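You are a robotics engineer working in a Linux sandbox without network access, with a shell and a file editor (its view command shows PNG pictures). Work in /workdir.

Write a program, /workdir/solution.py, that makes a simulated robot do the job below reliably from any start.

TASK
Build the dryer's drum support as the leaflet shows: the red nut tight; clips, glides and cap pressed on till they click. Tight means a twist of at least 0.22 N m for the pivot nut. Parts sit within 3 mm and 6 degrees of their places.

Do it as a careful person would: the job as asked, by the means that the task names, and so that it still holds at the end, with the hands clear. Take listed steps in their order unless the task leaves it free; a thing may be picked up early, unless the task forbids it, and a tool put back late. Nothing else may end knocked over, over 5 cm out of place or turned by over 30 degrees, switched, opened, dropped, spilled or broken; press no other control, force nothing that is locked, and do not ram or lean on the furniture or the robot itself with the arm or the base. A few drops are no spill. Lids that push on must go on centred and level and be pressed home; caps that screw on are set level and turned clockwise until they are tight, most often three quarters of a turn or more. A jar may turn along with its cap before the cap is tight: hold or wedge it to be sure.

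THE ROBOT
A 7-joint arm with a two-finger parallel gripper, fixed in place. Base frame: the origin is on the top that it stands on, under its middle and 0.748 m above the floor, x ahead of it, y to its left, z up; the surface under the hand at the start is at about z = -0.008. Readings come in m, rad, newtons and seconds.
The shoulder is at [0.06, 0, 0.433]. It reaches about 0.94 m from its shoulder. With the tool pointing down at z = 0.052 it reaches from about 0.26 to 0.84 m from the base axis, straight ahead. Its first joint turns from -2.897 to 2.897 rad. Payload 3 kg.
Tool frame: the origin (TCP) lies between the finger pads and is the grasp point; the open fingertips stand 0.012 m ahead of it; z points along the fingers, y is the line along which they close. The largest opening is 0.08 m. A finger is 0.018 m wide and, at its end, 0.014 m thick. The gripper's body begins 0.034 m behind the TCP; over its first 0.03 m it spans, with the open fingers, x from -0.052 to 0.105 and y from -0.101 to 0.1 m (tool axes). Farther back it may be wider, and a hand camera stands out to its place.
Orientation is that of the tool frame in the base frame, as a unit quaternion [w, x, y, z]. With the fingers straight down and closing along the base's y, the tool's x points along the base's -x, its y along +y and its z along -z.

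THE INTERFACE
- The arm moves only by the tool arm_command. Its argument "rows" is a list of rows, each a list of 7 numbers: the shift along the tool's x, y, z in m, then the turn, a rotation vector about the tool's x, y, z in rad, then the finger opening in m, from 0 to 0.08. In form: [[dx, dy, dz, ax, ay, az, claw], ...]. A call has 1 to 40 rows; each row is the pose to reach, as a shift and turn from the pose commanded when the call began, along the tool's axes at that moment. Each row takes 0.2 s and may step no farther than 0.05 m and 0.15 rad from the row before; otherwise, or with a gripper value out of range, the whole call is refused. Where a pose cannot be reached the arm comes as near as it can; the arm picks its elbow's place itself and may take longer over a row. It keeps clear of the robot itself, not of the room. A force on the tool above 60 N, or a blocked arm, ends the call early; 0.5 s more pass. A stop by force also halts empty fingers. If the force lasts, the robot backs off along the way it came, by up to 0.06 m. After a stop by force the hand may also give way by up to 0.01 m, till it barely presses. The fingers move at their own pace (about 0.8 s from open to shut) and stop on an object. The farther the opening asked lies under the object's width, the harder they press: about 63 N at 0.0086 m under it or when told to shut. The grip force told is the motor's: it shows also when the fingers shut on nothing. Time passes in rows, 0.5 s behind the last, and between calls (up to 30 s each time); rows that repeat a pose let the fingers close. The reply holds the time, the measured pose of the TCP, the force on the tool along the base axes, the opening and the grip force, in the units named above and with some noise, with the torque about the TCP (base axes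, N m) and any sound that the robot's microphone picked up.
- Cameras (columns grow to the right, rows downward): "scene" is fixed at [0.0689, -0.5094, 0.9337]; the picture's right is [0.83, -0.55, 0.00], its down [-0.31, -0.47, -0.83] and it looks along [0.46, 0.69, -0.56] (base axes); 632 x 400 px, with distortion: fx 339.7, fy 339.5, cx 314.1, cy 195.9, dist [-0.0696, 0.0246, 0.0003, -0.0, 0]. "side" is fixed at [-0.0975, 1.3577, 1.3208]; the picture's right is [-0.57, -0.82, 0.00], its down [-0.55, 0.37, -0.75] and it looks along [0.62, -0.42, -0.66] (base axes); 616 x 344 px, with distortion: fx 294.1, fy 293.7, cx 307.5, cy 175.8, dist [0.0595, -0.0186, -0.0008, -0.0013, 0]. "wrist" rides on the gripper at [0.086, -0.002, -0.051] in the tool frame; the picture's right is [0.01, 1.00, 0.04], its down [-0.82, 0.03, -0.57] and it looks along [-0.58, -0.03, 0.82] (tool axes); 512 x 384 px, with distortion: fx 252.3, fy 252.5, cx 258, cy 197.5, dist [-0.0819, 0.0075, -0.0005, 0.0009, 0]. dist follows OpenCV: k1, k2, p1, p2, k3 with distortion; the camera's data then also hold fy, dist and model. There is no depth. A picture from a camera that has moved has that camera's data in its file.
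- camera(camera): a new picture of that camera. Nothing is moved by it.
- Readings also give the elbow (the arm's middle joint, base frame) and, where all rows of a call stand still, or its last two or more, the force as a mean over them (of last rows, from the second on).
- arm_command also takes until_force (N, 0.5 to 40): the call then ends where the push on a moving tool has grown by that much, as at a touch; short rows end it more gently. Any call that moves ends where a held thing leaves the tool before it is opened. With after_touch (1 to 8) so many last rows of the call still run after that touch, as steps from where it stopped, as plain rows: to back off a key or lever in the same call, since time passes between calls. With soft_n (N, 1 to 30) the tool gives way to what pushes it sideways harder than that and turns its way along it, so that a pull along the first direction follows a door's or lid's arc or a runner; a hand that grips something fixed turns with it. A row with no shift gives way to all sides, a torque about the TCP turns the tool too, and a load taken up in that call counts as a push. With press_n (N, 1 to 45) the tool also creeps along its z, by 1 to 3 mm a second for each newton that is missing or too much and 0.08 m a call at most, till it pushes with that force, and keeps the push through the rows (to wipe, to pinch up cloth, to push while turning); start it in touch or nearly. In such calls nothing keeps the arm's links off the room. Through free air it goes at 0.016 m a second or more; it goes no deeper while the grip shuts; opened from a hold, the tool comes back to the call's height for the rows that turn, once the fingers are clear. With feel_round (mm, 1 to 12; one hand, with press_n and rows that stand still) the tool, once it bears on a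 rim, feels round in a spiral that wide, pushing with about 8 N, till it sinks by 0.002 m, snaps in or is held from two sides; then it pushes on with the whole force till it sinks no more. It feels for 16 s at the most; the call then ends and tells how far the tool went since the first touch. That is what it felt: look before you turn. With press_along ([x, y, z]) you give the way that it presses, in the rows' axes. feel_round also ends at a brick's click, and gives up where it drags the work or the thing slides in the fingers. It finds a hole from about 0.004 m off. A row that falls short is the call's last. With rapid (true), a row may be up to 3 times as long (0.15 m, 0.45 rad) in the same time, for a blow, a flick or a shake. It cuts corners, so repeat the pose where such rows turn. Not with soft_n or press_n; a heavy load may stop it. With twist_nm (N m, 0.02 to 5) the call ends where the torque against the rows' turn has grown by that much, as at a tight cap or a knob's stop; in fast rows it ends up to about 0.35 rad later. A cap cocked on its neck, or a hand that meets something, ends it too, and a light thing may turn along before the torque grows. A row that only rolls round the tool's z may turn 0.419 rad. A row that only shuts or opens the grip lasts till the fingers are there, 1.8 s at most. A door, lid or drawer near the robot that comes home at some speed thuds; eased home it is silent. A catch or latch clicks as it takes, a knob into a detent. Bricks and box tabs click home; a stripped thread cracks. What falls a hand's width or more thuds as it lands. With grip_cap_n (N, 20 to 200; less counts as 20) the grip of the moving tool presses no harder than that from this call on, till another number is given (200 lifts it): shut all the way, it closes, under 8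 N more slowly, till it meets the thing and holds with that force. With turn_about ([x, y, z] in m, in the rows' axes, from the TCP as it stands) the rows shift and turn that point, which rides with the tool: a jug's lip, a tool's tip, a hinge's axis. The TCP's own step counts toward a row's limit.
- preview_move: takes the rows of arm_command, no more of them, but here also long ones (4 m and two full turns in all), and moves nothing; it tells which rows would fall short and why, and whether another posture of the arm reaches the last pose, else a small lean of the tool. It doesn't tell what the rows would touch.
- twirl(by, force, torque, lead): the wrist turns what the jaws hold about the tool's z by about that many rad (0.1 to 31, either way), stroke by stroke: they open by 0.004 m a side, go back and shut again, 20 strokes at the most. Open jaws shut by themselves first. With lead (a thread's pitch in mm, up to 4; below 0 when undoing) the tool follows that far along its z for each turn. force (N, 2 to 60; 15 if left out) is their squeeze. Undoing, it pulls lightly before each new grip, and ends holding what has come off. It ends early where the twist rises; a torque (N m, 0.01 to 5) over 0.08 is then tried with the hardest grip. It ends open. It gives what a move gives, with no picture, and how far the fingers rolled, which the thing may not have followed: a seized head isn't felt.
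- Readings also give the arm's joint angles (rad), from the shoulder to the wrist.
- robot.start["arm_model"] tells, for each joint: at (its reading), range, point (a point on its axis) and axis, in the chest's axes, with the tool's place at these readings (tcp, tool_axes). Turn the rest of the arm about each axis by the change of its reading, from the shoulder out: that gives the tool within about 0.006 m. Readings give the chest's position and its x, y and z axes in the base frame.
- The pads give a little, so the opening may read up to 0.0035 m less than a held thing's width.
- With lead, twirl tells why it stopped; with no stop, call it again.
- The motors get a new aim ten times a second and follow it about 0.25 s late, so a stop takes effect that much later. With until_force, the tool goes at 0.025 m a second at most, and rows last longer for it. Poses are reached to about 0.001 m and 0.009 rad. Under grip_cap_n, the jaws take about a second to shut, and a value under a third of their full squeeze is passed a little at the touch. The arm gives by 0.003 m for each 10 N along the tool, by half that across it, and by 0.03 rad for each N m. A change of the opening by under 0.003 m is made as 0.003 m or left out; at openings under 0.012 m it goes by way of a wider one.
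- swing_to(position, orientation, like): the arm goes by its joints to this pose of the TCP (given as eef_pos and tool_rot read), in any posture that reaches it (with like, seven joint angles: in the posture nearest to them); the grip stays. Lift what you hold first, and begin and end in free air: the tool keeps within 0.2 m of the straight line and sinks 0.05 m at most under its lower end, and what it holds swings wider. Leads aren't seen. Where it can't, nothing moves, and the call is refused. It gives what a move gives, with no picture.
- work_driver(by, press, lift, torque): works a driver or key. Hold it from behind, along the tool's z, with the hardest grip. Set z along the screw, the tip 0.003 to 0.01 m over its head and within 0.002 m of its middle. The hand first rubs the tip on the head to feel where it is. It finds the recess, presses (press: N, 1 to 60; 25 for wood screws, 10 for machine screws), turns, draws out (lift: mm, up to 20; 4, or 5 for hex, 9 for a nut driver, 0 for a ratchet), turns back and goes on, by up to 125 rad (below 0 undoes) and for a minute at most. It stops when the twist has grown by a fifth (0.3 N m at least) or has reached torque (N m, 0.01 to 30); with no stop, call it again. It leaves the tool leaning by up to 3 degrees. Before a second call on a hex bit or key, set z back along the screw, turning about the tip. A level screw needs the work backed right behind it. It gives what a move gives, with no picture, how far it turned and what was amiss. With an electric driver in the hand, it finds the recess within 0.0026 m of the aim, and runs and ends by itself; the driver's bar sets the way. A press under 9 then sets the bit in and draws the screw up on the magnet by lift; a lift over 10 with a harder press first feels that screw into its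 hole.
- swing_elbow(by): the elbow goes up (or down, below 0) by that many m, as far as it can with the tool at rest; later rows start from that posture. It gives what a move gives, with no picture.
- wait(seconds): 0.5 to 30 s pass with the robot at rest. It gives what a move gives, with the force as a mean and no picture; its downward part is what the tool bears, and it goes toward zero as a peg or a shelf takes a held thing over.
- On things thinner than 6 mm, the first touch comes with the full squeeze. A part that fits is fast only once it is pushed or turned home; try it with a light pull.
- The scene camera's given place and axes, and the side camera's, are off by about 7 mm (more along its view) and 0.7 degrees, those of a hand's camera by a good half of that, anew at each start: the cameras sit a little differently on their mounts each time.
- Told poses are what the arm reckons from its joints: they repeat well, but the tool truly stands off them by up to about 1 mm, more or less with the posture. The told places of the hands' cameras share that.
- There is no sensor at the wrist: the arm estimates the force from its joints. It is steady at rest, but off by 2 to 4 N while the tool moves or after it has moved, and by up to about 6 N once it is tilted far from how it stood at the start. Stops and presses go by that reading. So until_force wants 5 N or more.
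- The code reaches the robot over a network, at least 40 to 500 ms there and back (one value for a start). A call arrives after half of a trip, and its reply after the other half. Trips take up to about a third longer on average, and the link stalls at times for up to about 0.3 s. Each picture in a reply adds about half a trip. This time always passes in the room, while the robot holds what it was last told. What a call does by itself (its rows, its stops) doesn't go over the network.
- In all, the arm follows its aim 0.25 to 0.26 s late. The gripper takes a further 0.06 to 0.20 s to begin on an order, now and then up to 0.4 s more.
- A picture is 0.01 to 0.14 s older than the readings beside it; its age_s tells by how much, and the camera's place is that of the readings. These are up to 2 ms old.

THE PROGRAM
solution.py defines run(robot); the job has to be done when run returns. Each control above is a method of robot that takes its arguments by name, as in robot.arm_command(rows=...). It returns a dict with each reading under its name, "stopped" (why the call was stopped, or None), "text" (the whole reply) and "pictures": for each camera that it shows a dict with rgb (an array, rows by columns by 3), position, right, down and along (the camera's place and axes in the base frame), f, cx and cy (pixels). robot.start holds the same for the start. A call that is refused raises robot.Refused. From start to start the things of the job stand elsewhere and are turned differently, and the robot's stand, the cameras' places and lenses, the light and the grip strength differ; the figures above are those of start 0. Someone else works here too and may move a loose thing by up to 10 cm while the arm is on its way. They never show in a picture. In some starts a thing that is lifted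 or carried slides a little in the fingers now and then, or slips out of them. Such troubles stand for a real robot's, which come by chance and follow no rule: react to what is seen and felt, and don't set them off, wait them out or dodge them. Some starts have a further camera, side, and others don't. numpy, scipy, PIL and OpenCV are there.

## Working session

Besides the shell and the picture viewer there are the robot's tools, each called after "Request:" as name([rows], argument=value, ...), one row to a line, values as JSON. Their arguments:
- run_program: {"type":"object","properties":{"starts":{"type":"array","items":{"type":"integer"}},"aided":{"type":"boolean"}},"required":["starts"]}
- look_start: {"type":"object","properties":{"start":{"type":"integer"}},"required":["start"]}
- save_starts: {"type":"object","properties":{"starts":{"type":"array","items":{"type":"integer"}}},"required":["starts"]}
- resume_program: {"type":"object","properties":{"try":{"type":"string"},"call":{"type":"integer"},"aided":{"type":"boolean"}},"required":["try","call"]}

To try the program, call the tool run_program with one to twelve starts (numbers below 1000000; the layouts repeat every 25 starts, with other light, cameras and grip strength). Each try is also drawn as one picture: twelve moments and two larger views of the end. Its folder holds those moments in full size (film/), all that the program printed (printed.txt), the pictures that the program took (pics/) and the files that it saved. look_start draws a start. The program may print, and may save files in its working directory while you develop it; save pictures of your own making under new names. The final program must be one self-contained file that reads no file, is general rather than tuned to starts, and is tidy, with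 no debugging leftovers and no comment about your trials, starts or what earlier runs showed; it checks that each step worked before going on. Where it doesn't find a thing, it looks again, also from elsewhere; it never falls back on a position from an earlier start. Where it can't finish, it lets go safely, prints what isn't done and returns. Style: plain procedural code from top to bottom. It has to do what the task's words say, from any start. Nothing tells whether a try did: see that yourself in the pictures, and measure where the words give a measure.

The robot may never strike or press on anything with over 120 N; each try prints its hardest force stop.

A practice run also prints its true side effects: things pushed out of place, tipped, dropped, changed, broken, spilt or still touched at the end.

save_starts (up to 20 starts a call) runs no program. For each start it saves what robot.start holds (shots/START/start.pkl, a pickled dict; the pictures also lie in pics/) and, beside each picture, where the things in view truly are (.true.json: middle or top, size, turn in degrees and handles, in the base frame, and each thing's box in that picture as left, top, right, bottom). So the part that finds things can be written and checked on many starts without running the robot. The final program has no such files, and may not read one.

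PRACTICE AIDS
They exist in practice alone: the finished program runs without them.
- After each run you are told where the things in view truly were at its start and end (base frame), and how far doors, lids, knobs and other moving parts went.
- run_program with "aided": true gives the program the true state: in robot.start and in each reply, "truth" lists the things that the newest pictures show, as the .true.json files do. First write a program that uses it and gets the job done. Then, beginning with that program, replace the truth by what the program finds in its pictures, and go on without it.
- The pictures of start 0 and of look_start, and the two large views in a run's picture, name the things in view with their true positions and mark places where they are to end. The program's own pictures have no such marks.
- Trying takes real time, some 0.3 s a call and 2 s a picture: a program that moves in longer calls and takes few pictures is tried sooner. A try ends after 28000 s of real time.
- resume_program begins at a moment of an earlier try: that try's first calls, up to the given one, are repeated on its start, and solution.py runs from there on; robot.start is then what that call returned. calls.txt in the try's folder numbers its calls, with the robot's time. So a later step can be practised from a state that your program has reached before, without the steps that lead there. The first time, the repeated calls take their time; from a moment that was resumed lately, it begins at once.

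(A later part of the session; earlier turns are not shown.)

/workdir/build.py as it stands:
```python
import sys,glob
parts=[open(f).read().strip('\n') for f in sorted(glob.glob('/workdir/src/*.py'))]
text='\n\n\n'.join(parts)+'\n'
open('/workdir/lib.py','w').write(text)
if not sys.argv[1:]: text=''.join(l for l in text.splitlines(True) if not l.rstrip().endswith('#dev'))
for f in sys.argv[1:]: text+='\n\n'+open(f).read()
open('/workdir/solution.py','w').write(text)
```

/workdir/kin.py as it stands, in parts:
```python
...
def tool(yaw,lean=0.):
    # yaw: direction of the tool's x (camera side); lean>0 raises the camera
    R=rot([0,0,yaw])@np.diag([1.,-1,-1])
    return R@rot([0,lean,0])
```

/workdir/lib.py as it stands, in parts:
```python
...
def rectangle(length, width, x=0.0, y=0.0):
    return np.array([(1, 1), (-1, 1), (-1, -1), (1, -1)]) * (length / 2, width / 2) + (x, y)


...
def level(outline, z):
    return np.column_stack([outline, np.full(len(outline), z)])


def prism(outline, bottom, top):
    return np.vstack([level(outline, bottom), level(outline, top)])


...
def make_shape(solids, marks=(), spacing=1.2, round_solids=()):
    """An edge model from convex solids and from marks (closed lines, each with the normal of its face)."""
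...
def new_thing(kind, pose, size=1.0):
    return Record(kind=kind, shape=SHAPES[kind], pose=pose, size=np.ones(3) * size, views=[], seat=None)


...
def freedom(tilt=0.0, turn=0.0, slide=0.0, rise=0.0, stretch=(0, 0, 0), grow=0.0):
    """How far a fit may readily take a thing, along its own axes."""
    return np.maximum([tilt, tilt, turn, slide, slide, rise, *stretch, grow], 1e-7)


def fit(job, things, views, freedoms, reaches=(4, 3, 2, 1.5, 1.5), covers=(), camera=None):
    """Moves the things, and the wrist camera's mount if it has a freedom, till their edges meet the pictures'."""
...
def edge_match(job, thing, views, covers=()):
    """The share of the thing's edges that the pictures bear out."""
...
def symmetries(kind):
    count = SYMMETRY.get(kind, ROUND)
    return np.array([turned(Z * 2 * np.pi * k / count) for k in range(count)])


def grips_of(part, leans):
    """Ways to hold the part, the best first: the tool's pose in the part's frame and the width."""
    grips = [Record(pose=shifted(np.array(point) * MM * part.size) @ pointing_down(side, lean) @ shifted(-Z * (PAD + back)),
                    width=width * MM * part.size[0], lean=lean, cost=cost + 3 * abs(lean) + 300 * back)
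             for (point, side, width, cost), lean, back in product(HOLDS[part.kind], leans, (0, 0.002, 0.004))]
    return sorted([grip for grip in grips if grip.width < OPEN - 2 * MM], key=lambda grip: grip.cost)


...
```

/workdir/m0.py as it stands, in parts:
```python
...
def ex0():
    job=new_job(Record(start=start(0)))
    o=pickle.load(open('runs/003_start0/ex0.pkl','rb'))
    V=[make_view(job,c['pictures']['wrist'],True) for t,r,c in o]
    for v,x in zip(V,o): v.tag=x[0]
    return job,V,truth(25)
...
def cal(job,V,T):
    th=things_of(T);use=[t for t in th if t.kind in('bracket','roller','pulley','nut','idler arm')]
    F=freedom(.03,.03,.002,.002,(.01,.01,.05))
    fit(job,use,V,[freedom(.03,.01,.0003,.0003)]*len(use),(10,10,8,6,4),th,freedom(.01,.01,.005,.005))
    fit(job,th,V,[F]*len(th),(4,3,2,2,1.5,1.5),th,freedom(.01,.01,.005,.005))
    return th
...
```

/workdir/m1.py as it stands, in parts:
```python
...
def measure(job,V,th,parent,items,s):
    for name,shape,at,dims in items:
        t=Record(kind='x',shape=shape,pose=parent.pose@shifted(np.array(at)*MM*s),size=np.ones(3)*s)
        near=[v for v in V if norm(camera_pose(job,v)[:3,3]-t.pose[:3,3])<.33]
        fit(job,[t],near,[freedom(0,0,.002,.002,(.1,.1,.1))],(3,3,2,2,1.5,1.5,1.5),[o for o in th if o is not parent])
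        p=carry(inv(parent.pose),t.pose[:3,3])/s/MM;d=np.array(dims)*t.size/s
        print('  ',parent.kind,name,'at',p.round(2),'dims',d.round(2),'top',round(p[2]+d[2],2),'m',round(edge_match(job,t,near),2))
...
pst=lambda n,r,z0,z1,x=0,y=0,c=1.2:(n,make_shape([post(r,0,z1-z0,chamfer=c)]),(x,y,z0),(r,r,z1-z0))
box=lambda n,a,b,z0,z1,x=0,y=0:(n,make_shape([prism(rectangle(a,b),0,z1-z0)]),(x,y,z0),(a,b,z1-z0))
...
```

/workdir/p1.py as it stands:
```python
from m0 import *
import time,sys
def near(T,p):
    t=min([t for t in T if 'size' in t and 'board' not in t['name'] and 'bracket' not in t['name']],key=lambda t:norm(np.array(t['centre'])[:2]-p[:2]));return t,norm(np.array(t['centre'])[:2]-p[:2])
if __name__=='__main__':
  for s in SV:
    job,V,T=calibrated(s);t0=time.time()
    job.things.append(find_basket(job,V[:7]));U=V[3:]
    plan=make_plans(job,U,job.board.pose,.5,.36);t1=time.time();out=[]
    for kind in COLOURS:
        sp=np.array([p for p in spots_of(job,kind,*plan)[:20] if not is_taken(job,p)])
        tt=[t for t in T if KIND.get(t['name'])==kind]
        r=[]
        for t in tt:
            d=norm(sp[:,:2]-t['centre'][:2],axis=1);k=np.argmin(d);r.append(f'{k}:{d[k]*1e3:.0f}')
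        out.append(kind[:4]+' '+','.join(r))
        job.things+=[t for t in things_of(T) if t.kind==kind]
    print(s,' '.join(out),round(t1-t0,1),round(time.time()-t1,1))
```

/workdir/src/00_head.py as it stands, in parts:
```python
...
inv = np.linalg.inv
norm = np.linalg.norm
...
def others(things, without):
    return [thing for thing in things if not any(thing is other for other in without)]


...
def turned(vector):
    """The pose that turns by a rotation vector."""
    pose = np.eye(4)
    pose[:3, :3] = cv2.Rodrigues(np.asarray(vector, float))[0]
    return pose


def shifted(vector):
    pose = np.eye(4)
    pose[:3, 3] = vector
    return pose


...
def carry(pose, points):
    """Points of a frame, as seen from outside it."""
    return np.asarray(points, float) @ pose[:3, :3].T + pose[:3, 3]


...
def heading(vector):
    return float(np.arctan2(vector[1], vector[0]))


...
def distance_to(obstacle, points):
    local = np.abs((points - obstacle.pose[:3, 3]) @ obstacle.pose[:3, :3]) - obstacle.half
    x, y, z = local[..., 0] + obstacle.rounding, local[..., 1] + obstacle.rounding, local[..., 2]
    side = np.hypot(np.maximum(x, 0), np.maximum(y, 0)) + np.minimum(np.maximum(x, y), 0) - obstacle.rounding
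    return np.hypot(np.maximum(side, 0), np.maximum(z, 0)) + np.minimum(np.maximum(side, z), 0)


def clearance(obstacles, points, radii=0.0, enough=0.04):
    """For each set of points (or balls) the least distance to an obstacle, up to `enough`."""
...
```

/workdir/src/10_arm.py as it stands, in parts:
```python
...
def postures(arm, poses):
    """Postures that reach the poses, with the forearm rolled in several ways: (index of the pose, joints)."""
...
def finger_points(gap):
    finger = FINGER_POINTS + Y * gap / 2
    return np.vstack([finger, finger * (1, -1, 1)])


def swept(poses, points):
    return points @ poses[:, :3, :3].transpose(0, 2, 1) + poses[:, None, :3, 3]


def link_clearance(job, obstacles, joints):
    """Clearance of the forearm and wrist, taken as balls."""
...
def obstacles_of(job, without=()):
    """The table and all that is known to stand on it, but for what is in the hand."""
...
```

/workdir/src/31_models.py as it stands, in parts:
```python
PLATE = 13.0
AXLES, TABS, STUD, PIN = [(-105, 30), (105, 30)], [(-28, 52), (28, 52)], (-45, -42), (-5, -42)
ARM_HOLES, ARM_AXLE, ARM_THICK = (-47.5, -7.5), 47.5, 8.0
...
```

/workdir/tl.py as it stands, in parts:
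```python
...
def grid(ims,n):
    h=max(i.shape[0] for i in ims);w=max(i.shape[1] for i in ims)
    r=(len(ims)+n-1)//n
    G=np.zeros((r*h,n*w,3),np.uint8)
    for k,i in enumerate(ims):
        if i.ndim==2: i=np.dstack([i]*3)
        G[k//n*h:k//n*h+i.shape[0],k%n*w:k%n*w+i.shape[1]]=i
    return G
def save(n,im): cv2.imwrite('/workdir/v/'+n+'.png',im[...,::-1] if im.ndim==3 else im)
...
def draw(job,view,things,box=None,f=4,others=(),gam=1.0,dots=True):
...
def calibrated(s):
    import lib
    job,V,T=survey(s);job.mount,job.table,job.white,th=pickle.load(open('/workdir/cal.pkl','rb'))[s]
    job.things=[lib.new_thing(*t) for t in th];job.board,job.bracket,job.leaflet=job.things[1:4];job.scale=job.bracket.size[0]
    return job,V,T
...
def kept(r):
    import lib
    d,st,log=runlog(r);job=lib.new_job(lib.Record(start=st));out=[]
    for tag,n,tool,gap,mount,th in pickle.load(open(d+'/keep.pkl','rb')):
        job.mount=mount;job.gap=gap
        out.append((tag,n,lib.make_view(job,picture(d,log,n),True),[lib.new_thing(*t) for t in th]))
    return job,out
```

View /workdir/v/a.png

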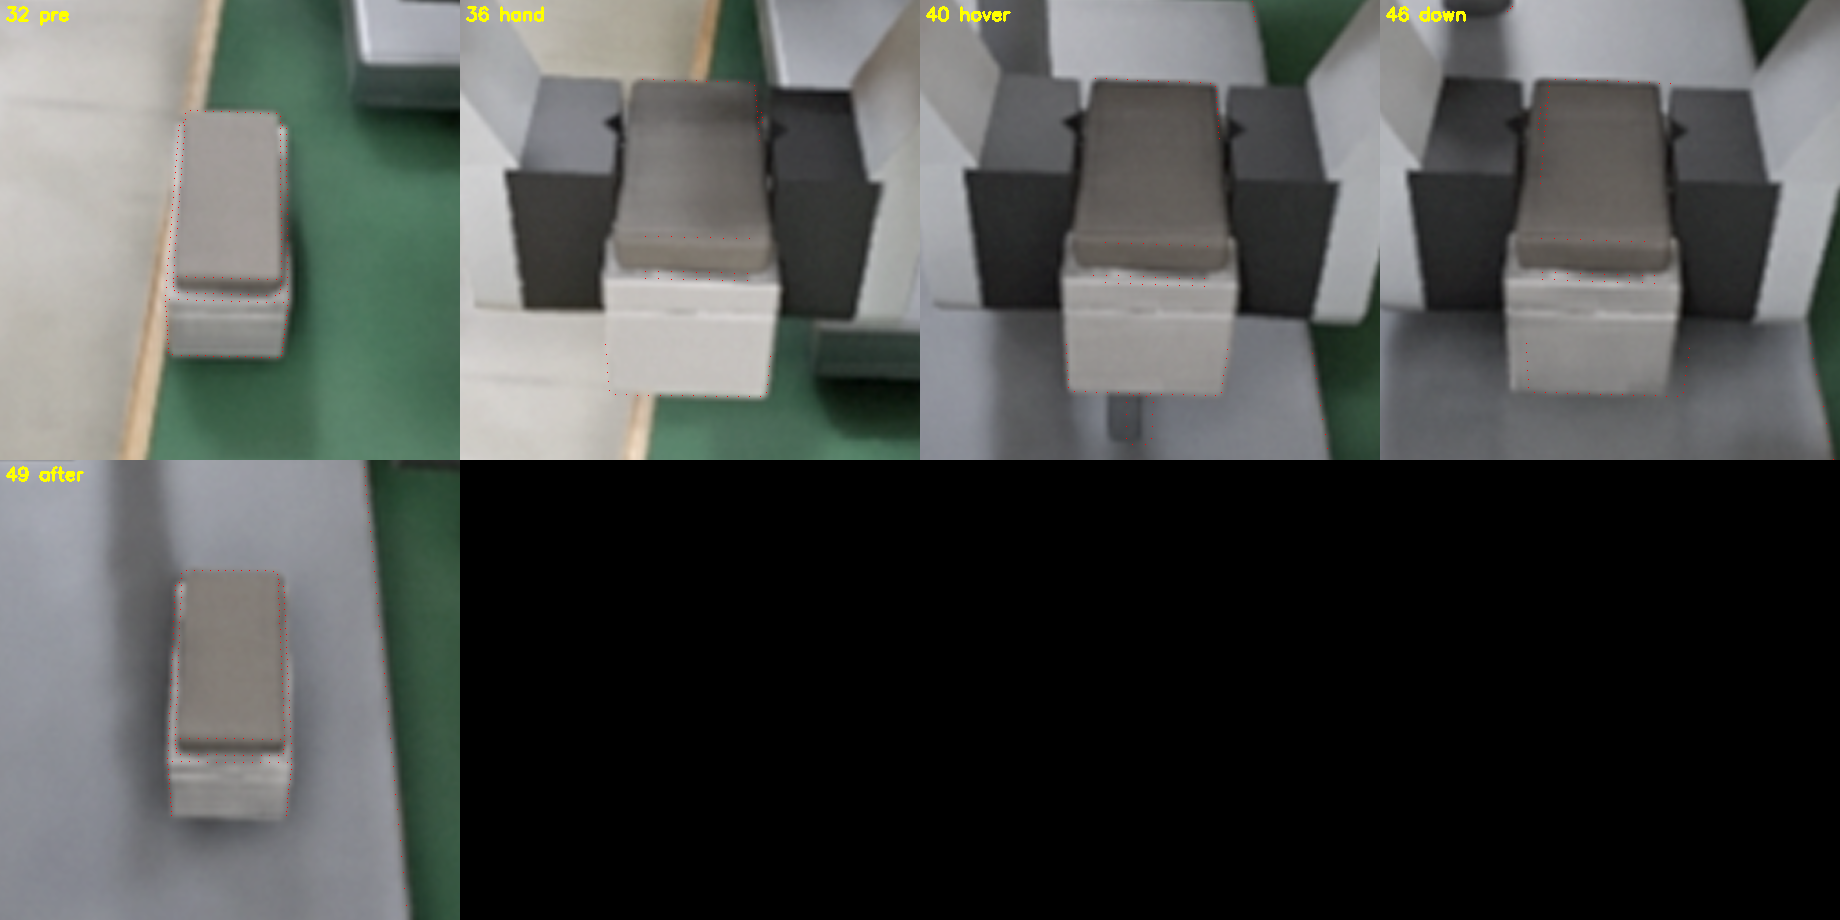

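```bash
cd /workdir && cat > k2.py <<'E'
from m0 import *
import sys
job,K=kept(sys.argv[1])
for tag,n,v,th in K:
    if n==int(sys.argv[2]):
        im=draw(job,v,th,np.array((0,0,512,384)),f=3.5,others=th,gam=.8)
        m=(im==(255,0,0)).all(2)|(im==(0,255,255)).all(2);im[cv2.dilate(m.astype(np.uint8),np.ones((2,2)))>0]=(255,0,0)
        save('a',im[::-1,::-1])
E
python3 k2.py start0 40; cat m1.py
```

```text
from m0 import *
import lib,sys
def mark(outline):
    s=make_shape([prism(circle(.01),-.02,-.01)],[(level(outline,0),Z)]);return s
def measure(job,V,th,parent,items,s):
    for name,shape,at,dims in items:
        t=Record(kind='x',shape=shape,pose=parent.pose@shifted(np.array(at)*MM*s),size=np.ones(3)*s)
        near=[v for v in V if norm(camera_pose(job,v)[:3,3]-t.pose[:3,3])<.33]
        fit(job,[t],near,[freedom(0,0,.002,.002,(.1,.1,.1))],(3,3,2,2,1.5,1.5,1.5),[o for o in th if o is not parent])
        p=carry(inv(parent.pose),t.pose[:3,3])/s/MM;d=np.array(dims)*t.size/s
        print('  ',parent.kind,name,'at',p.round(2),'dims',d.round(2),'top',round(p[2]+d[2],2),'m',round(edge_match(job,t,near),2))
cyl=lambda n,r,z0,z1,x=0,y=0:(n,make_shape([prism(circle(r),0,z1-z0)]),(x,y,z0),(r,r,z1-z0))
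pst=lambda n,r,z0,z1,x=0,y=0,c=1.2:(n,make_shape([post(r,0,z1-z0,chamfer=c)]),(x,y,z0),(r,r,z1-z0))
box=lambda n,a,b,z0,z1,x=0,y=0:(n,make_shape([prism(rectangle(a,b),0,z1-z0)]),(x,y,z0),(a,b,z1-z0))
rng=lambda n,r,z,x=0,y=0:(n,mark(circle(r)),(x,y,z),(r,r,0))
I={'bracket':[box('plate',300,150,0,14),pst('ax1',6,14,70,-105,32),pst('ax2',6,14,70,105,32),pst('stud',4,14,36,-45,-42,.8),pst('pin',4,14,22,-5,-42,1),box('tab1',18,3,14,22,-28,52),box('tab2',18,3,14,22,28,52)],
'idler arm':[box('bar',127,28,0,8),pst('axle',5,8,40,49.5),rng('h1',4.4,8,-45.5),rng('h2',4.4,8,-5.5)],
'roller':[cyl('tyre',37,2,18),rng('rim',37,18),rng('inner',28,18),cyl('hub',12.5,15,30),rng('hubtop',12.5,30),rng('hole',6.5,30)],
'nut':[cyl('body',15,4,17),rng('hole',4.2,17)],'pulley':[rng('top',26,22),rng('hole',5.3,22)],'spacer':[cyl('b',11,0,12),rng('hole',6.5,12)],'washer':[cyl('b',14,0,3),rng('hole',6.5,3)],'clip':[rng('hole',6.3,9)],
'glide':[box('body',32,16,0,14),box('felt',30,14,14,18)],'cap':[cyl('b',10,0,13)]}
job,V,T=ex0();th=cal(job,V,T)
for t in th:
    t.pose[2,3]=0.0012 if t.true[2,3]>-.003 else -.0083
    if t.kind=='washer': t.pose[2,3]=.009
    measure(job,V,th,t,I[t.kind],.97)
```

View /workdir/v/a.png

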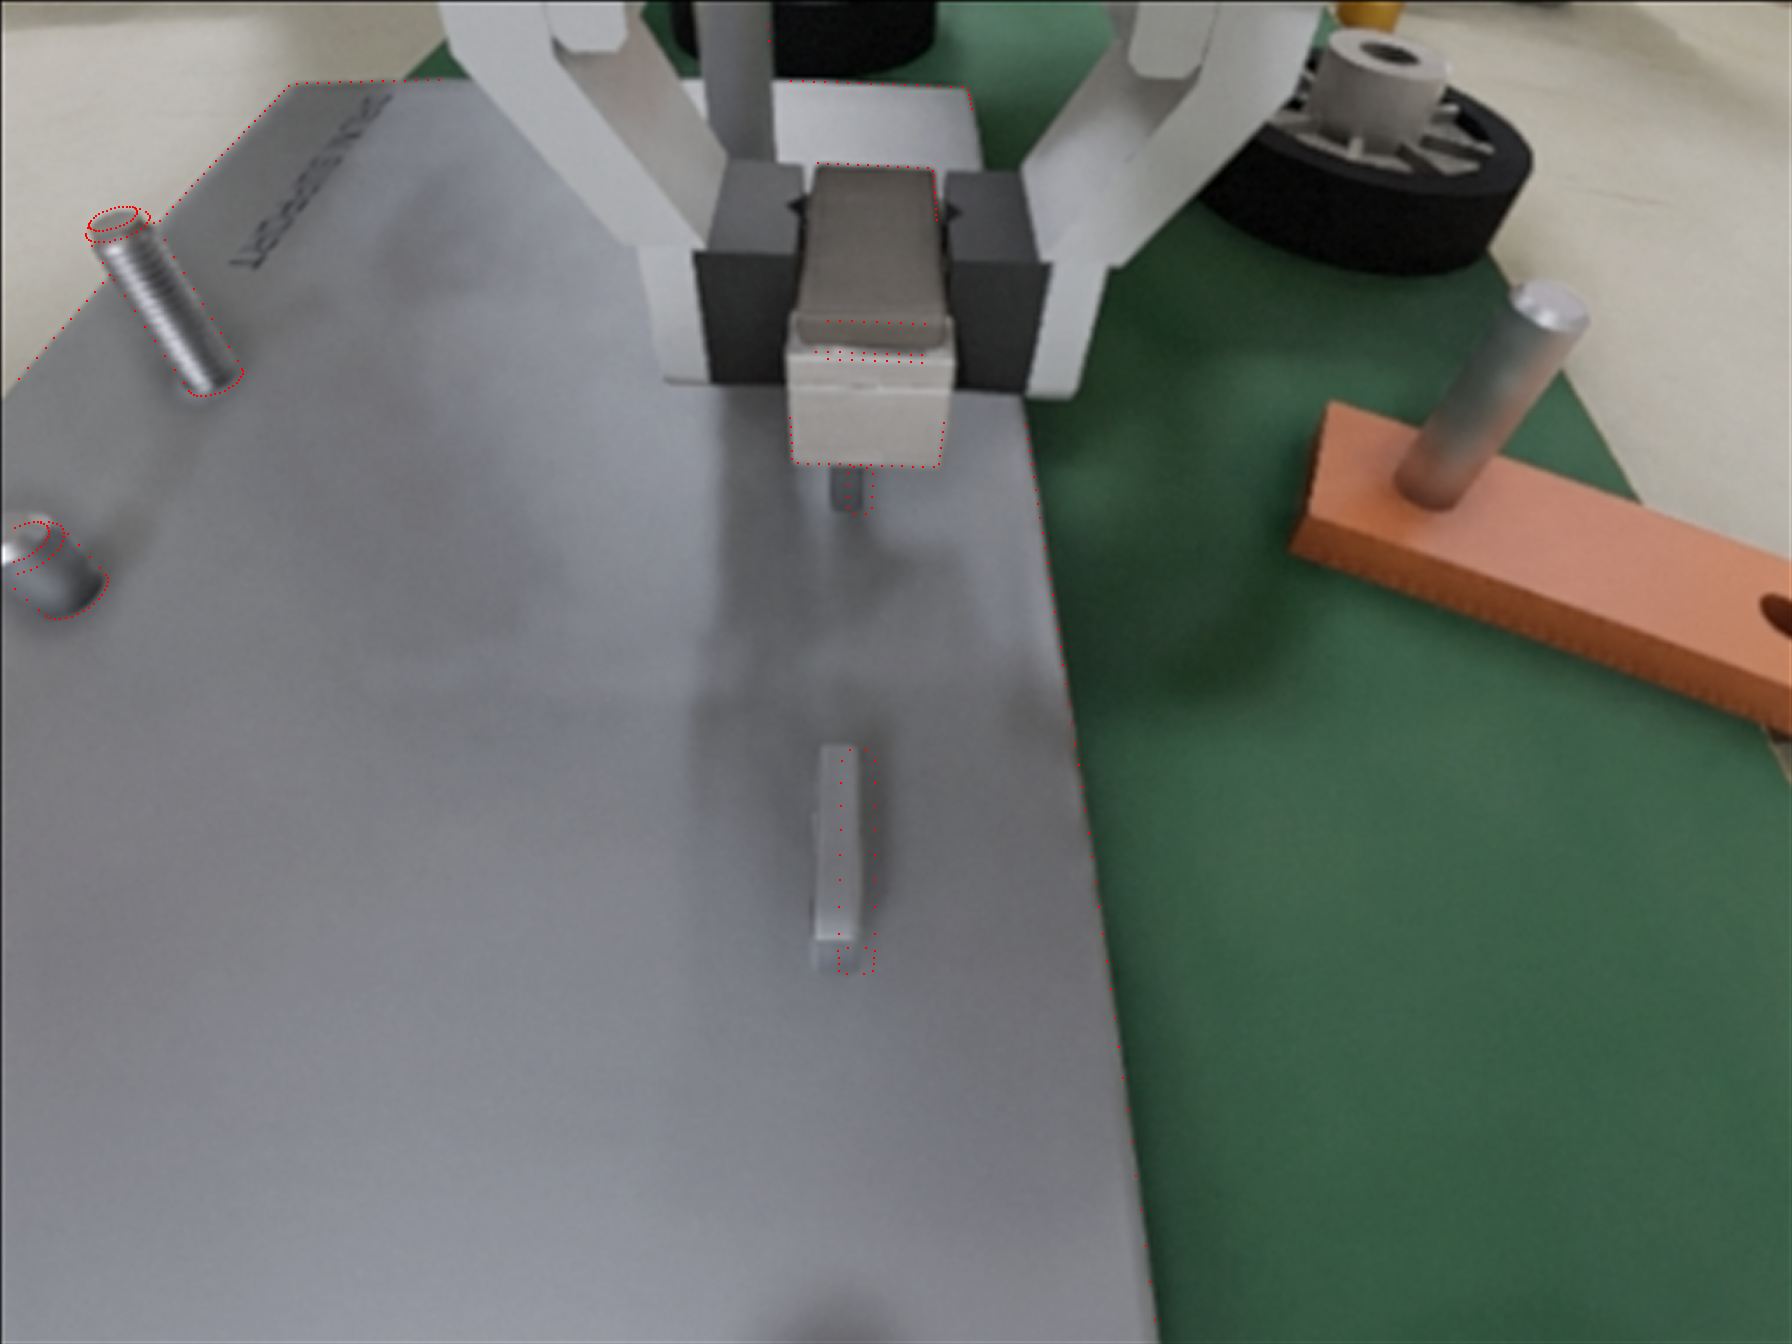

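```bash
cd /workdir && sed -i 's/\[(-28, 52), (28, 52)\]/[(-28, 50), (28, 50)]/' src/31_models.py && python3 build.py && cat > g2.py <<'E'
from p1 import *
def scene(s):
    job,V,T=calibrated(s);job.things+=[new_thing(*t) for t in pickle.load(open(f'/tmp/parts{s}.pkl','rb'))];return job,V,T
if __name__=='__main__':
  job,V,T=scene(int(sys.argv[1]))
  p=min(job.things[5:],key=lambda t:norm(t.pose[:2,3]-np.array(sys.argv[2:4],float)))
  print(p.kind,p.pose[:3,3],[ (t.kind,round(min(distance_to(o,p.pose[:3,3]) for o in obstacles_of(job,others(job.things,[t]))[1:]),3)) for t in job.things if t is not p and (t in job.things[:0] or norm(t.pose[:3,3]-p.pose[:3,3])<.3)])
  for g in grips_of(p,[float(a) for a in sys.argv[4:]]):
    tools=p.pose@symmetries(p.kind)@g.pose;ob=obstacles_of(job,[p])
    print('lean',g.lean,g.cost)
    print(' yaw ',*[f'{np.degrees(heading(t[:,0])):4.0f}' for t in tools])
    print(' fing',*[f'{c*1e3:4.0f}' for c in clearance(ob,swept(tools,finger_points(g.width+.008)))])
    print(' hand',*[f'{c*1e3:4.0f}' for c in clearance(ob,swept(tools,job.hand))])
    i,J=postures(job.arm,tools);L=link_clearance(job,ob,J) if len(i) else []
    print(' link',*[f'{L[i==k].max()*1e3:4.0f}' if k in i else '   -' for k in range(len(tools))])
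E
python3 g2.py 100 .185 .375 0 | head -6;  python3 g2.py 101 .12 .24 0 | head -12; python3 g2.py 120 .58 .31 0 | head -12
```

```text
spacer [ 0.1856205   0.3749279  -0.00778102] [('basket', np.float64(0.062)), ('idler arm', np.float64(0.25)), ('roller', np.float64(0.121)), ('roller', np.float64(0.163)), ('spacer', np.float64(0.052)), ('washer', np.float64(0.164)), ('washer', np.float64(0.234))]
lean 0.0 0.0
 yaw     0   15   30   45   60   75   90  105  120  135  150  165 -180 -165 -150 -135 -120 -105  -90  -75  -60  -45  -30  -15
 fing   -3   -3   -3   -3   -1    2    2    2   -2   -3   -3   -3   -3   -3   -3   -3   -1    2    2    2   -2   -3   -3   -3
 hand    8    6  -11  -11  -11  -11  -11  -11  -11  -11   -8  -10  -12  -12  -11  -11  -11  -11  -11  -11  -11  -11   -3    7
 link   40   40   40   40   40   40   40   40   40   40   40   40   40   40   40   40   40   40   40   40   40   40   40   40
clip [ 0.12423168  0.23688574 -0.00829427] [('stand', np.float64(0.078)), ('clip', np.float64(0.109)), ('nut', np.float64(0.18)), ('pulley', np.float64(0.217)), ('glide', np.float64(0.165)), ('glide', np.float64(0.125)), ('cap', np.float64(0.229))]
lean 0.0 0.0
 yaw   177  -63   57
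 fing    2    2    2
 hand  -15  -15  -15
 link  -17  -19  -19
lean 0.0 0.0
 yaw    -3  117 -123
 fing    2    2    2
 hand  -15  -15  -15
 link  -17  -19  -19
lean 0.0 0.6
idler arm [ 0.57612196  0.31362485 -0.00505073] [('board', np.float64(0.023)), ('bracket', np.float64(0.144)), ('leaflet', np.float64(0.049)), ('roller', np.float64(0.228)), ('clip', np.float64(0.227)), ('spacer', np.float64(0.248)), ('nut', np.float64(0.17)), ('pulley', np.float64(0.13)), ('glide', np.float64(0.274))]
lean 0.0 0.0
 yaw   171
 fing   -3
 hand  -24
 link   40
lean 0.0 0.5
 yaw   171
 fing   -3
 hand  -24
 link   40
lean 0.0 0.6
```

```bash
cd /workdir && cat > f1.py <<'E'
from m0 import *
job,K=kept('008_start0');ims=[]
pad=make_shape([prism(rectangle(17.5,9,0,4.5),-5.6,11.4)],spacing=1)
out=[]
for tag,n,v,th in K:
    F=[Record(kind='pad',shape=pad,pose=v.tool@turned(Z*a)@shifted(Y*v.gap/2),size=np.ones(3)) for a in (0,np.pi)]
    for f in F:
        P=f.pose;fit(job,[f],[v],[freedom(0,0,.001,.001,(.03,.1,.03))],(5,4,3,2,1.5,1.5));print(n,(carry(inv(v.tool),f.pose[:3,3])*1e3-carry(inv(v.tool),P[:3,3])*1e3).round(2),(f.size*(17.5,9,17)).round(2),round(edge_match(job,f,[v]),2))
fin=make_shape([prism(rectangle(17.5,9,0,4.5),-5.6,11.4),prism(rectangle(17.5,5.5,0,11.7),-5.6,11.4),np.vstack([level(rectangle(17.5,6,0,11.5),-5.6),level(rectangle(20,8,0,22),-22)]),prism(rectangle(21,8,0,22.5),-42,-22)],spacing=.7)
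for tag,n,v,th in K[:3:2]:
    F=[Record(kind='bracket',shape=fin,pose=v.tool@turned(Z*a)@shifted(Y*v.gap/2),size=np.ones(3)) for a in (0,np.pi)]
    ims.append(draw(job,v,F,np.array((100,240,420,384)),f=5,others=F)[::-1,::-1])
save('a',grid(ims,1))
E
python3 f1.py
```

```text
32 [0. 0. 0.] [17.5  9.  17. ] 0.0
32 [0. 0. 0.] [17.5  9.  17. ] 0.0
36 [0. 0. 0.] [17.5  9.  17. ] 0.0
36 [0. 0. 0.] [17.5  9.  17. ] 0.0
40 [0. 0. 0.] [17.5  9.  17. ] 0.0
40 [0. 0. 0.] [17.5  9.  17. ] 0.0
46 [0. 0. 0.] [17.5  9.  17. ] 0.0
46 [0. 0. 0.] [17.5  9.  17. ] 0.0
49 [0. 0. 0.] [17.5  9.  17. ] 0.0
49 [0. 0. 0.] [17.5  9.  17. ] 0.0Traceback (most recent call last):
  File "/workdir/f1.py", line 12, in <module>
    ims.append(draw(job,v,F,np.array((100,240,420,384)),f=5,others=F)[::-1,::-1])
               ~~~~^^^^^^^^^^^^^^^^^^^^^^^^^^^^^^^^^^^^^^^^^^^^^^^^^^
  File "/workdir/tl.py", line 30, in draw
    im=cv2.warpAffine((255*(view.rgb/255.)**gam).astype(np.uint8),M,(int(round((box[2]-box[0])*f)),int(round((box[3]-box[1])*f))),flags=cv2.INTER_CUBIC)
cv2.error: OpenCV(4.12.0) /io/opencv/modules/imgproc/src/imgwarp.cpp:2729: error: (-215:Assertion failed) (M0.type() == CV_32F || M0.type() == CV_64F) && M0.rows == 2 && M0.cols == 3 in function 'warpAffine'
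```

View /workdir/v/a.png

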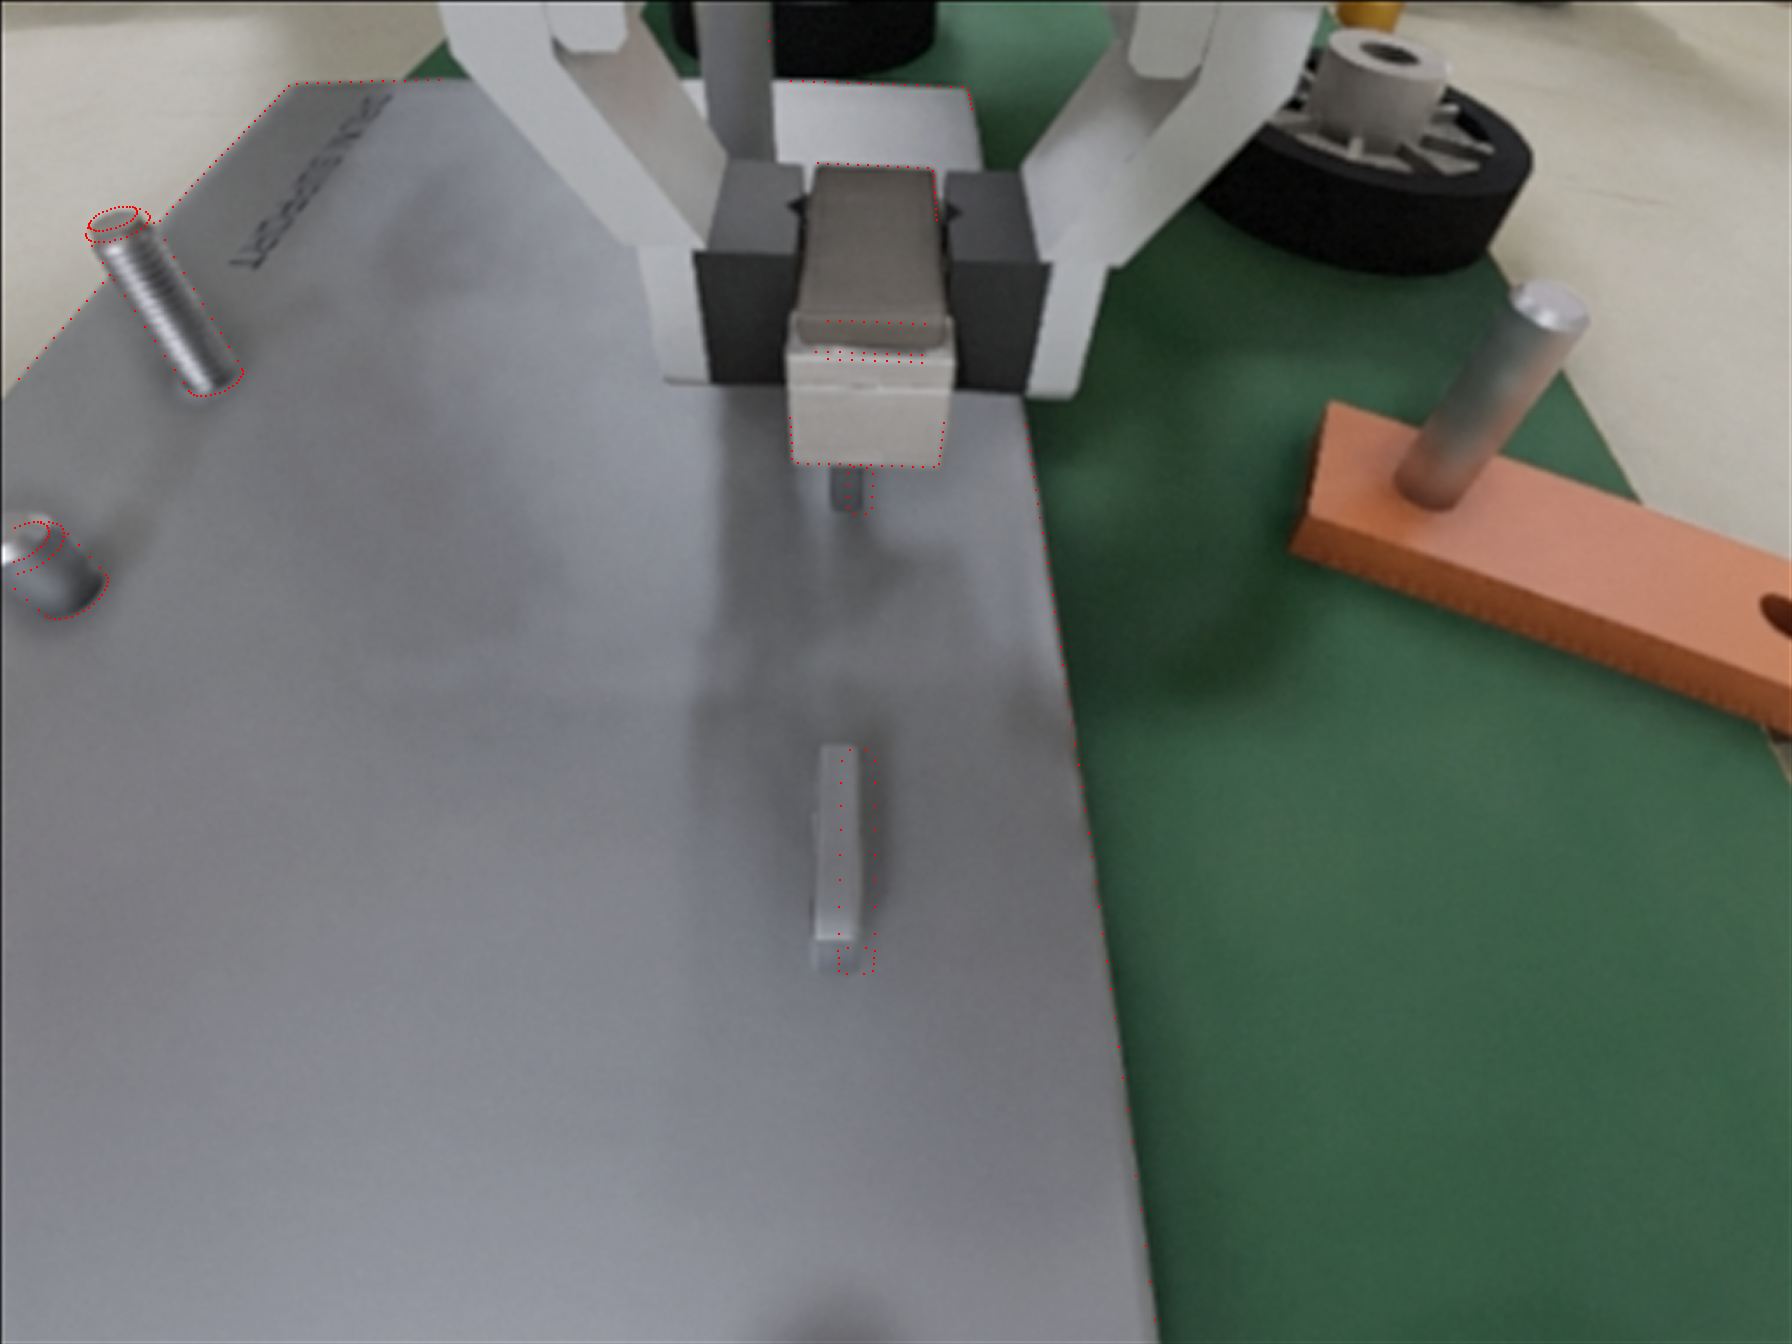

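```bash
cd /workdir && sed -i 's/^out=\[\]/for k in K: k[2].maps["field"]=np.ones((384,512),np.uint8)/; s/(100,240,420,384)),f=5/(130.,240,390,384)),f=4./' f1.py && sed -i "s/grid(ims,1)/grid([i[:,:900] for i in ims],2)/" f1.py && python3 f1.py
```

```text
32 [-0.97  0.63 -0.18] [17.33  9.61 15.76] 0.68
32 [-1.21  0.2  -0.09] [16.94  9.55 15.97] 0.66
36 [-0.93  0.6  -0.19] [17.48  9.44 15.79] 0.59
36 [-0.43  0.46 -0.06] [17.29  9.33 16.66] 0.47
40 [-0.77  0.58 -0.17] [17.44  9.45 16.01] 0.5
40 [-1.03 -0.11 -0.14] [17.35  8.9  15.87] 0.46
46 [ 0.3   0.49 -0.24] [17.58  9.29 17.39] 0.51
46 [ 0.17 -0.45 -0.15] [17.5   8.25 17.39] 0.49
49 [-0.95  0.52 -0.28] [17.46  9.68 15.74] 0.62
49 [-0.26  0.51 -0.16] [17.51  9.4  16.78] 0.48
```

View /workdir/v/a.png

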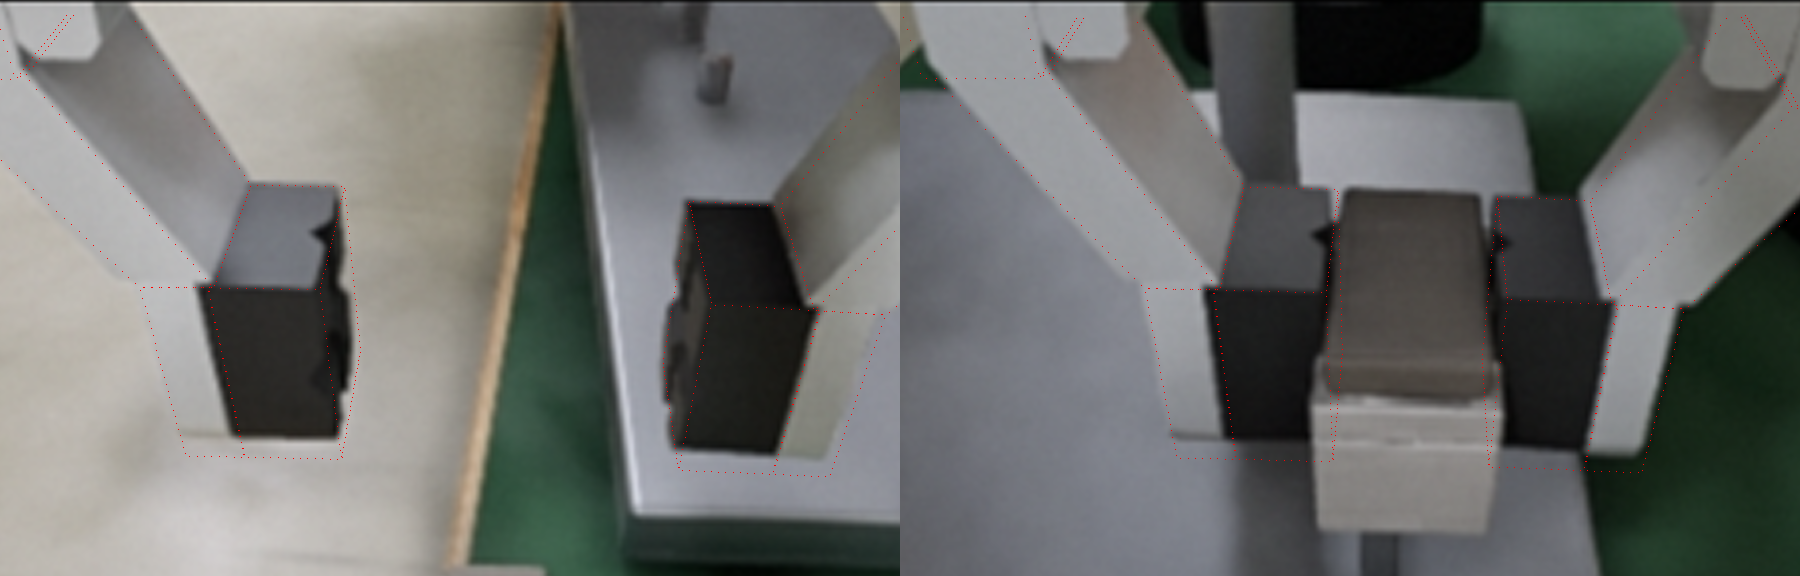

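```bash
cd /workdir && python3 - <<'E'
s=open('m1.py').read()
a=s.index("I={");b=s.index("job,V,T=ex0()")
open('m2.py','w').write(s[:a])
exec(s[:a]+"""
job,V,T=ex0();th=cal(job,V,T);t=th[0];t.pose[2,3]=.0012
measure(job,V,th,t,[box('plate',300,150,2.5,13),pst('ax1',6,13,70,-105,30),pst('ax2',6,13,70,105,30),pst('stud',4,13,38,-45,-42,.8),pst('pin',4,13,23,-5,-42,1),box('tab1',18,3,13,23,-28,50),box('tab2',18,3,13,23,28,50)],.97)
""")
E
```

```text
   bracket plate at [0.   0.01 3.35] dims [299.37 149.25  10.41] top 13.76 m 0.81
   bracket ax1 at [-105.03   30.08   14.41] dims [ 5.91  5.93 55.85] top 70.25 m 0.66
   bracket ax2 at [105.1   30.    14.57] dims [ 5.97  5.89 55.55] top 70.12 m 0.76
   bracket stud at [-45.07 -42.21  14.87] dims [ 3.69  3.85 23.77] top 38.63 m 0.62
   bracket pin at [ -4.88 -42.06  14.55] dims [ 4.03  3.93 10.88] top 25.43 m 0.57
   bracket tab1 at [-27.7   50.05  14.21] dims [18.36  2.99  9.27] top 23.48 m 0.67
   bracket tab2 at [28.24 49.91 14.07] dims [17.97  3.15  9.46] top 23.53 m 0.66
```

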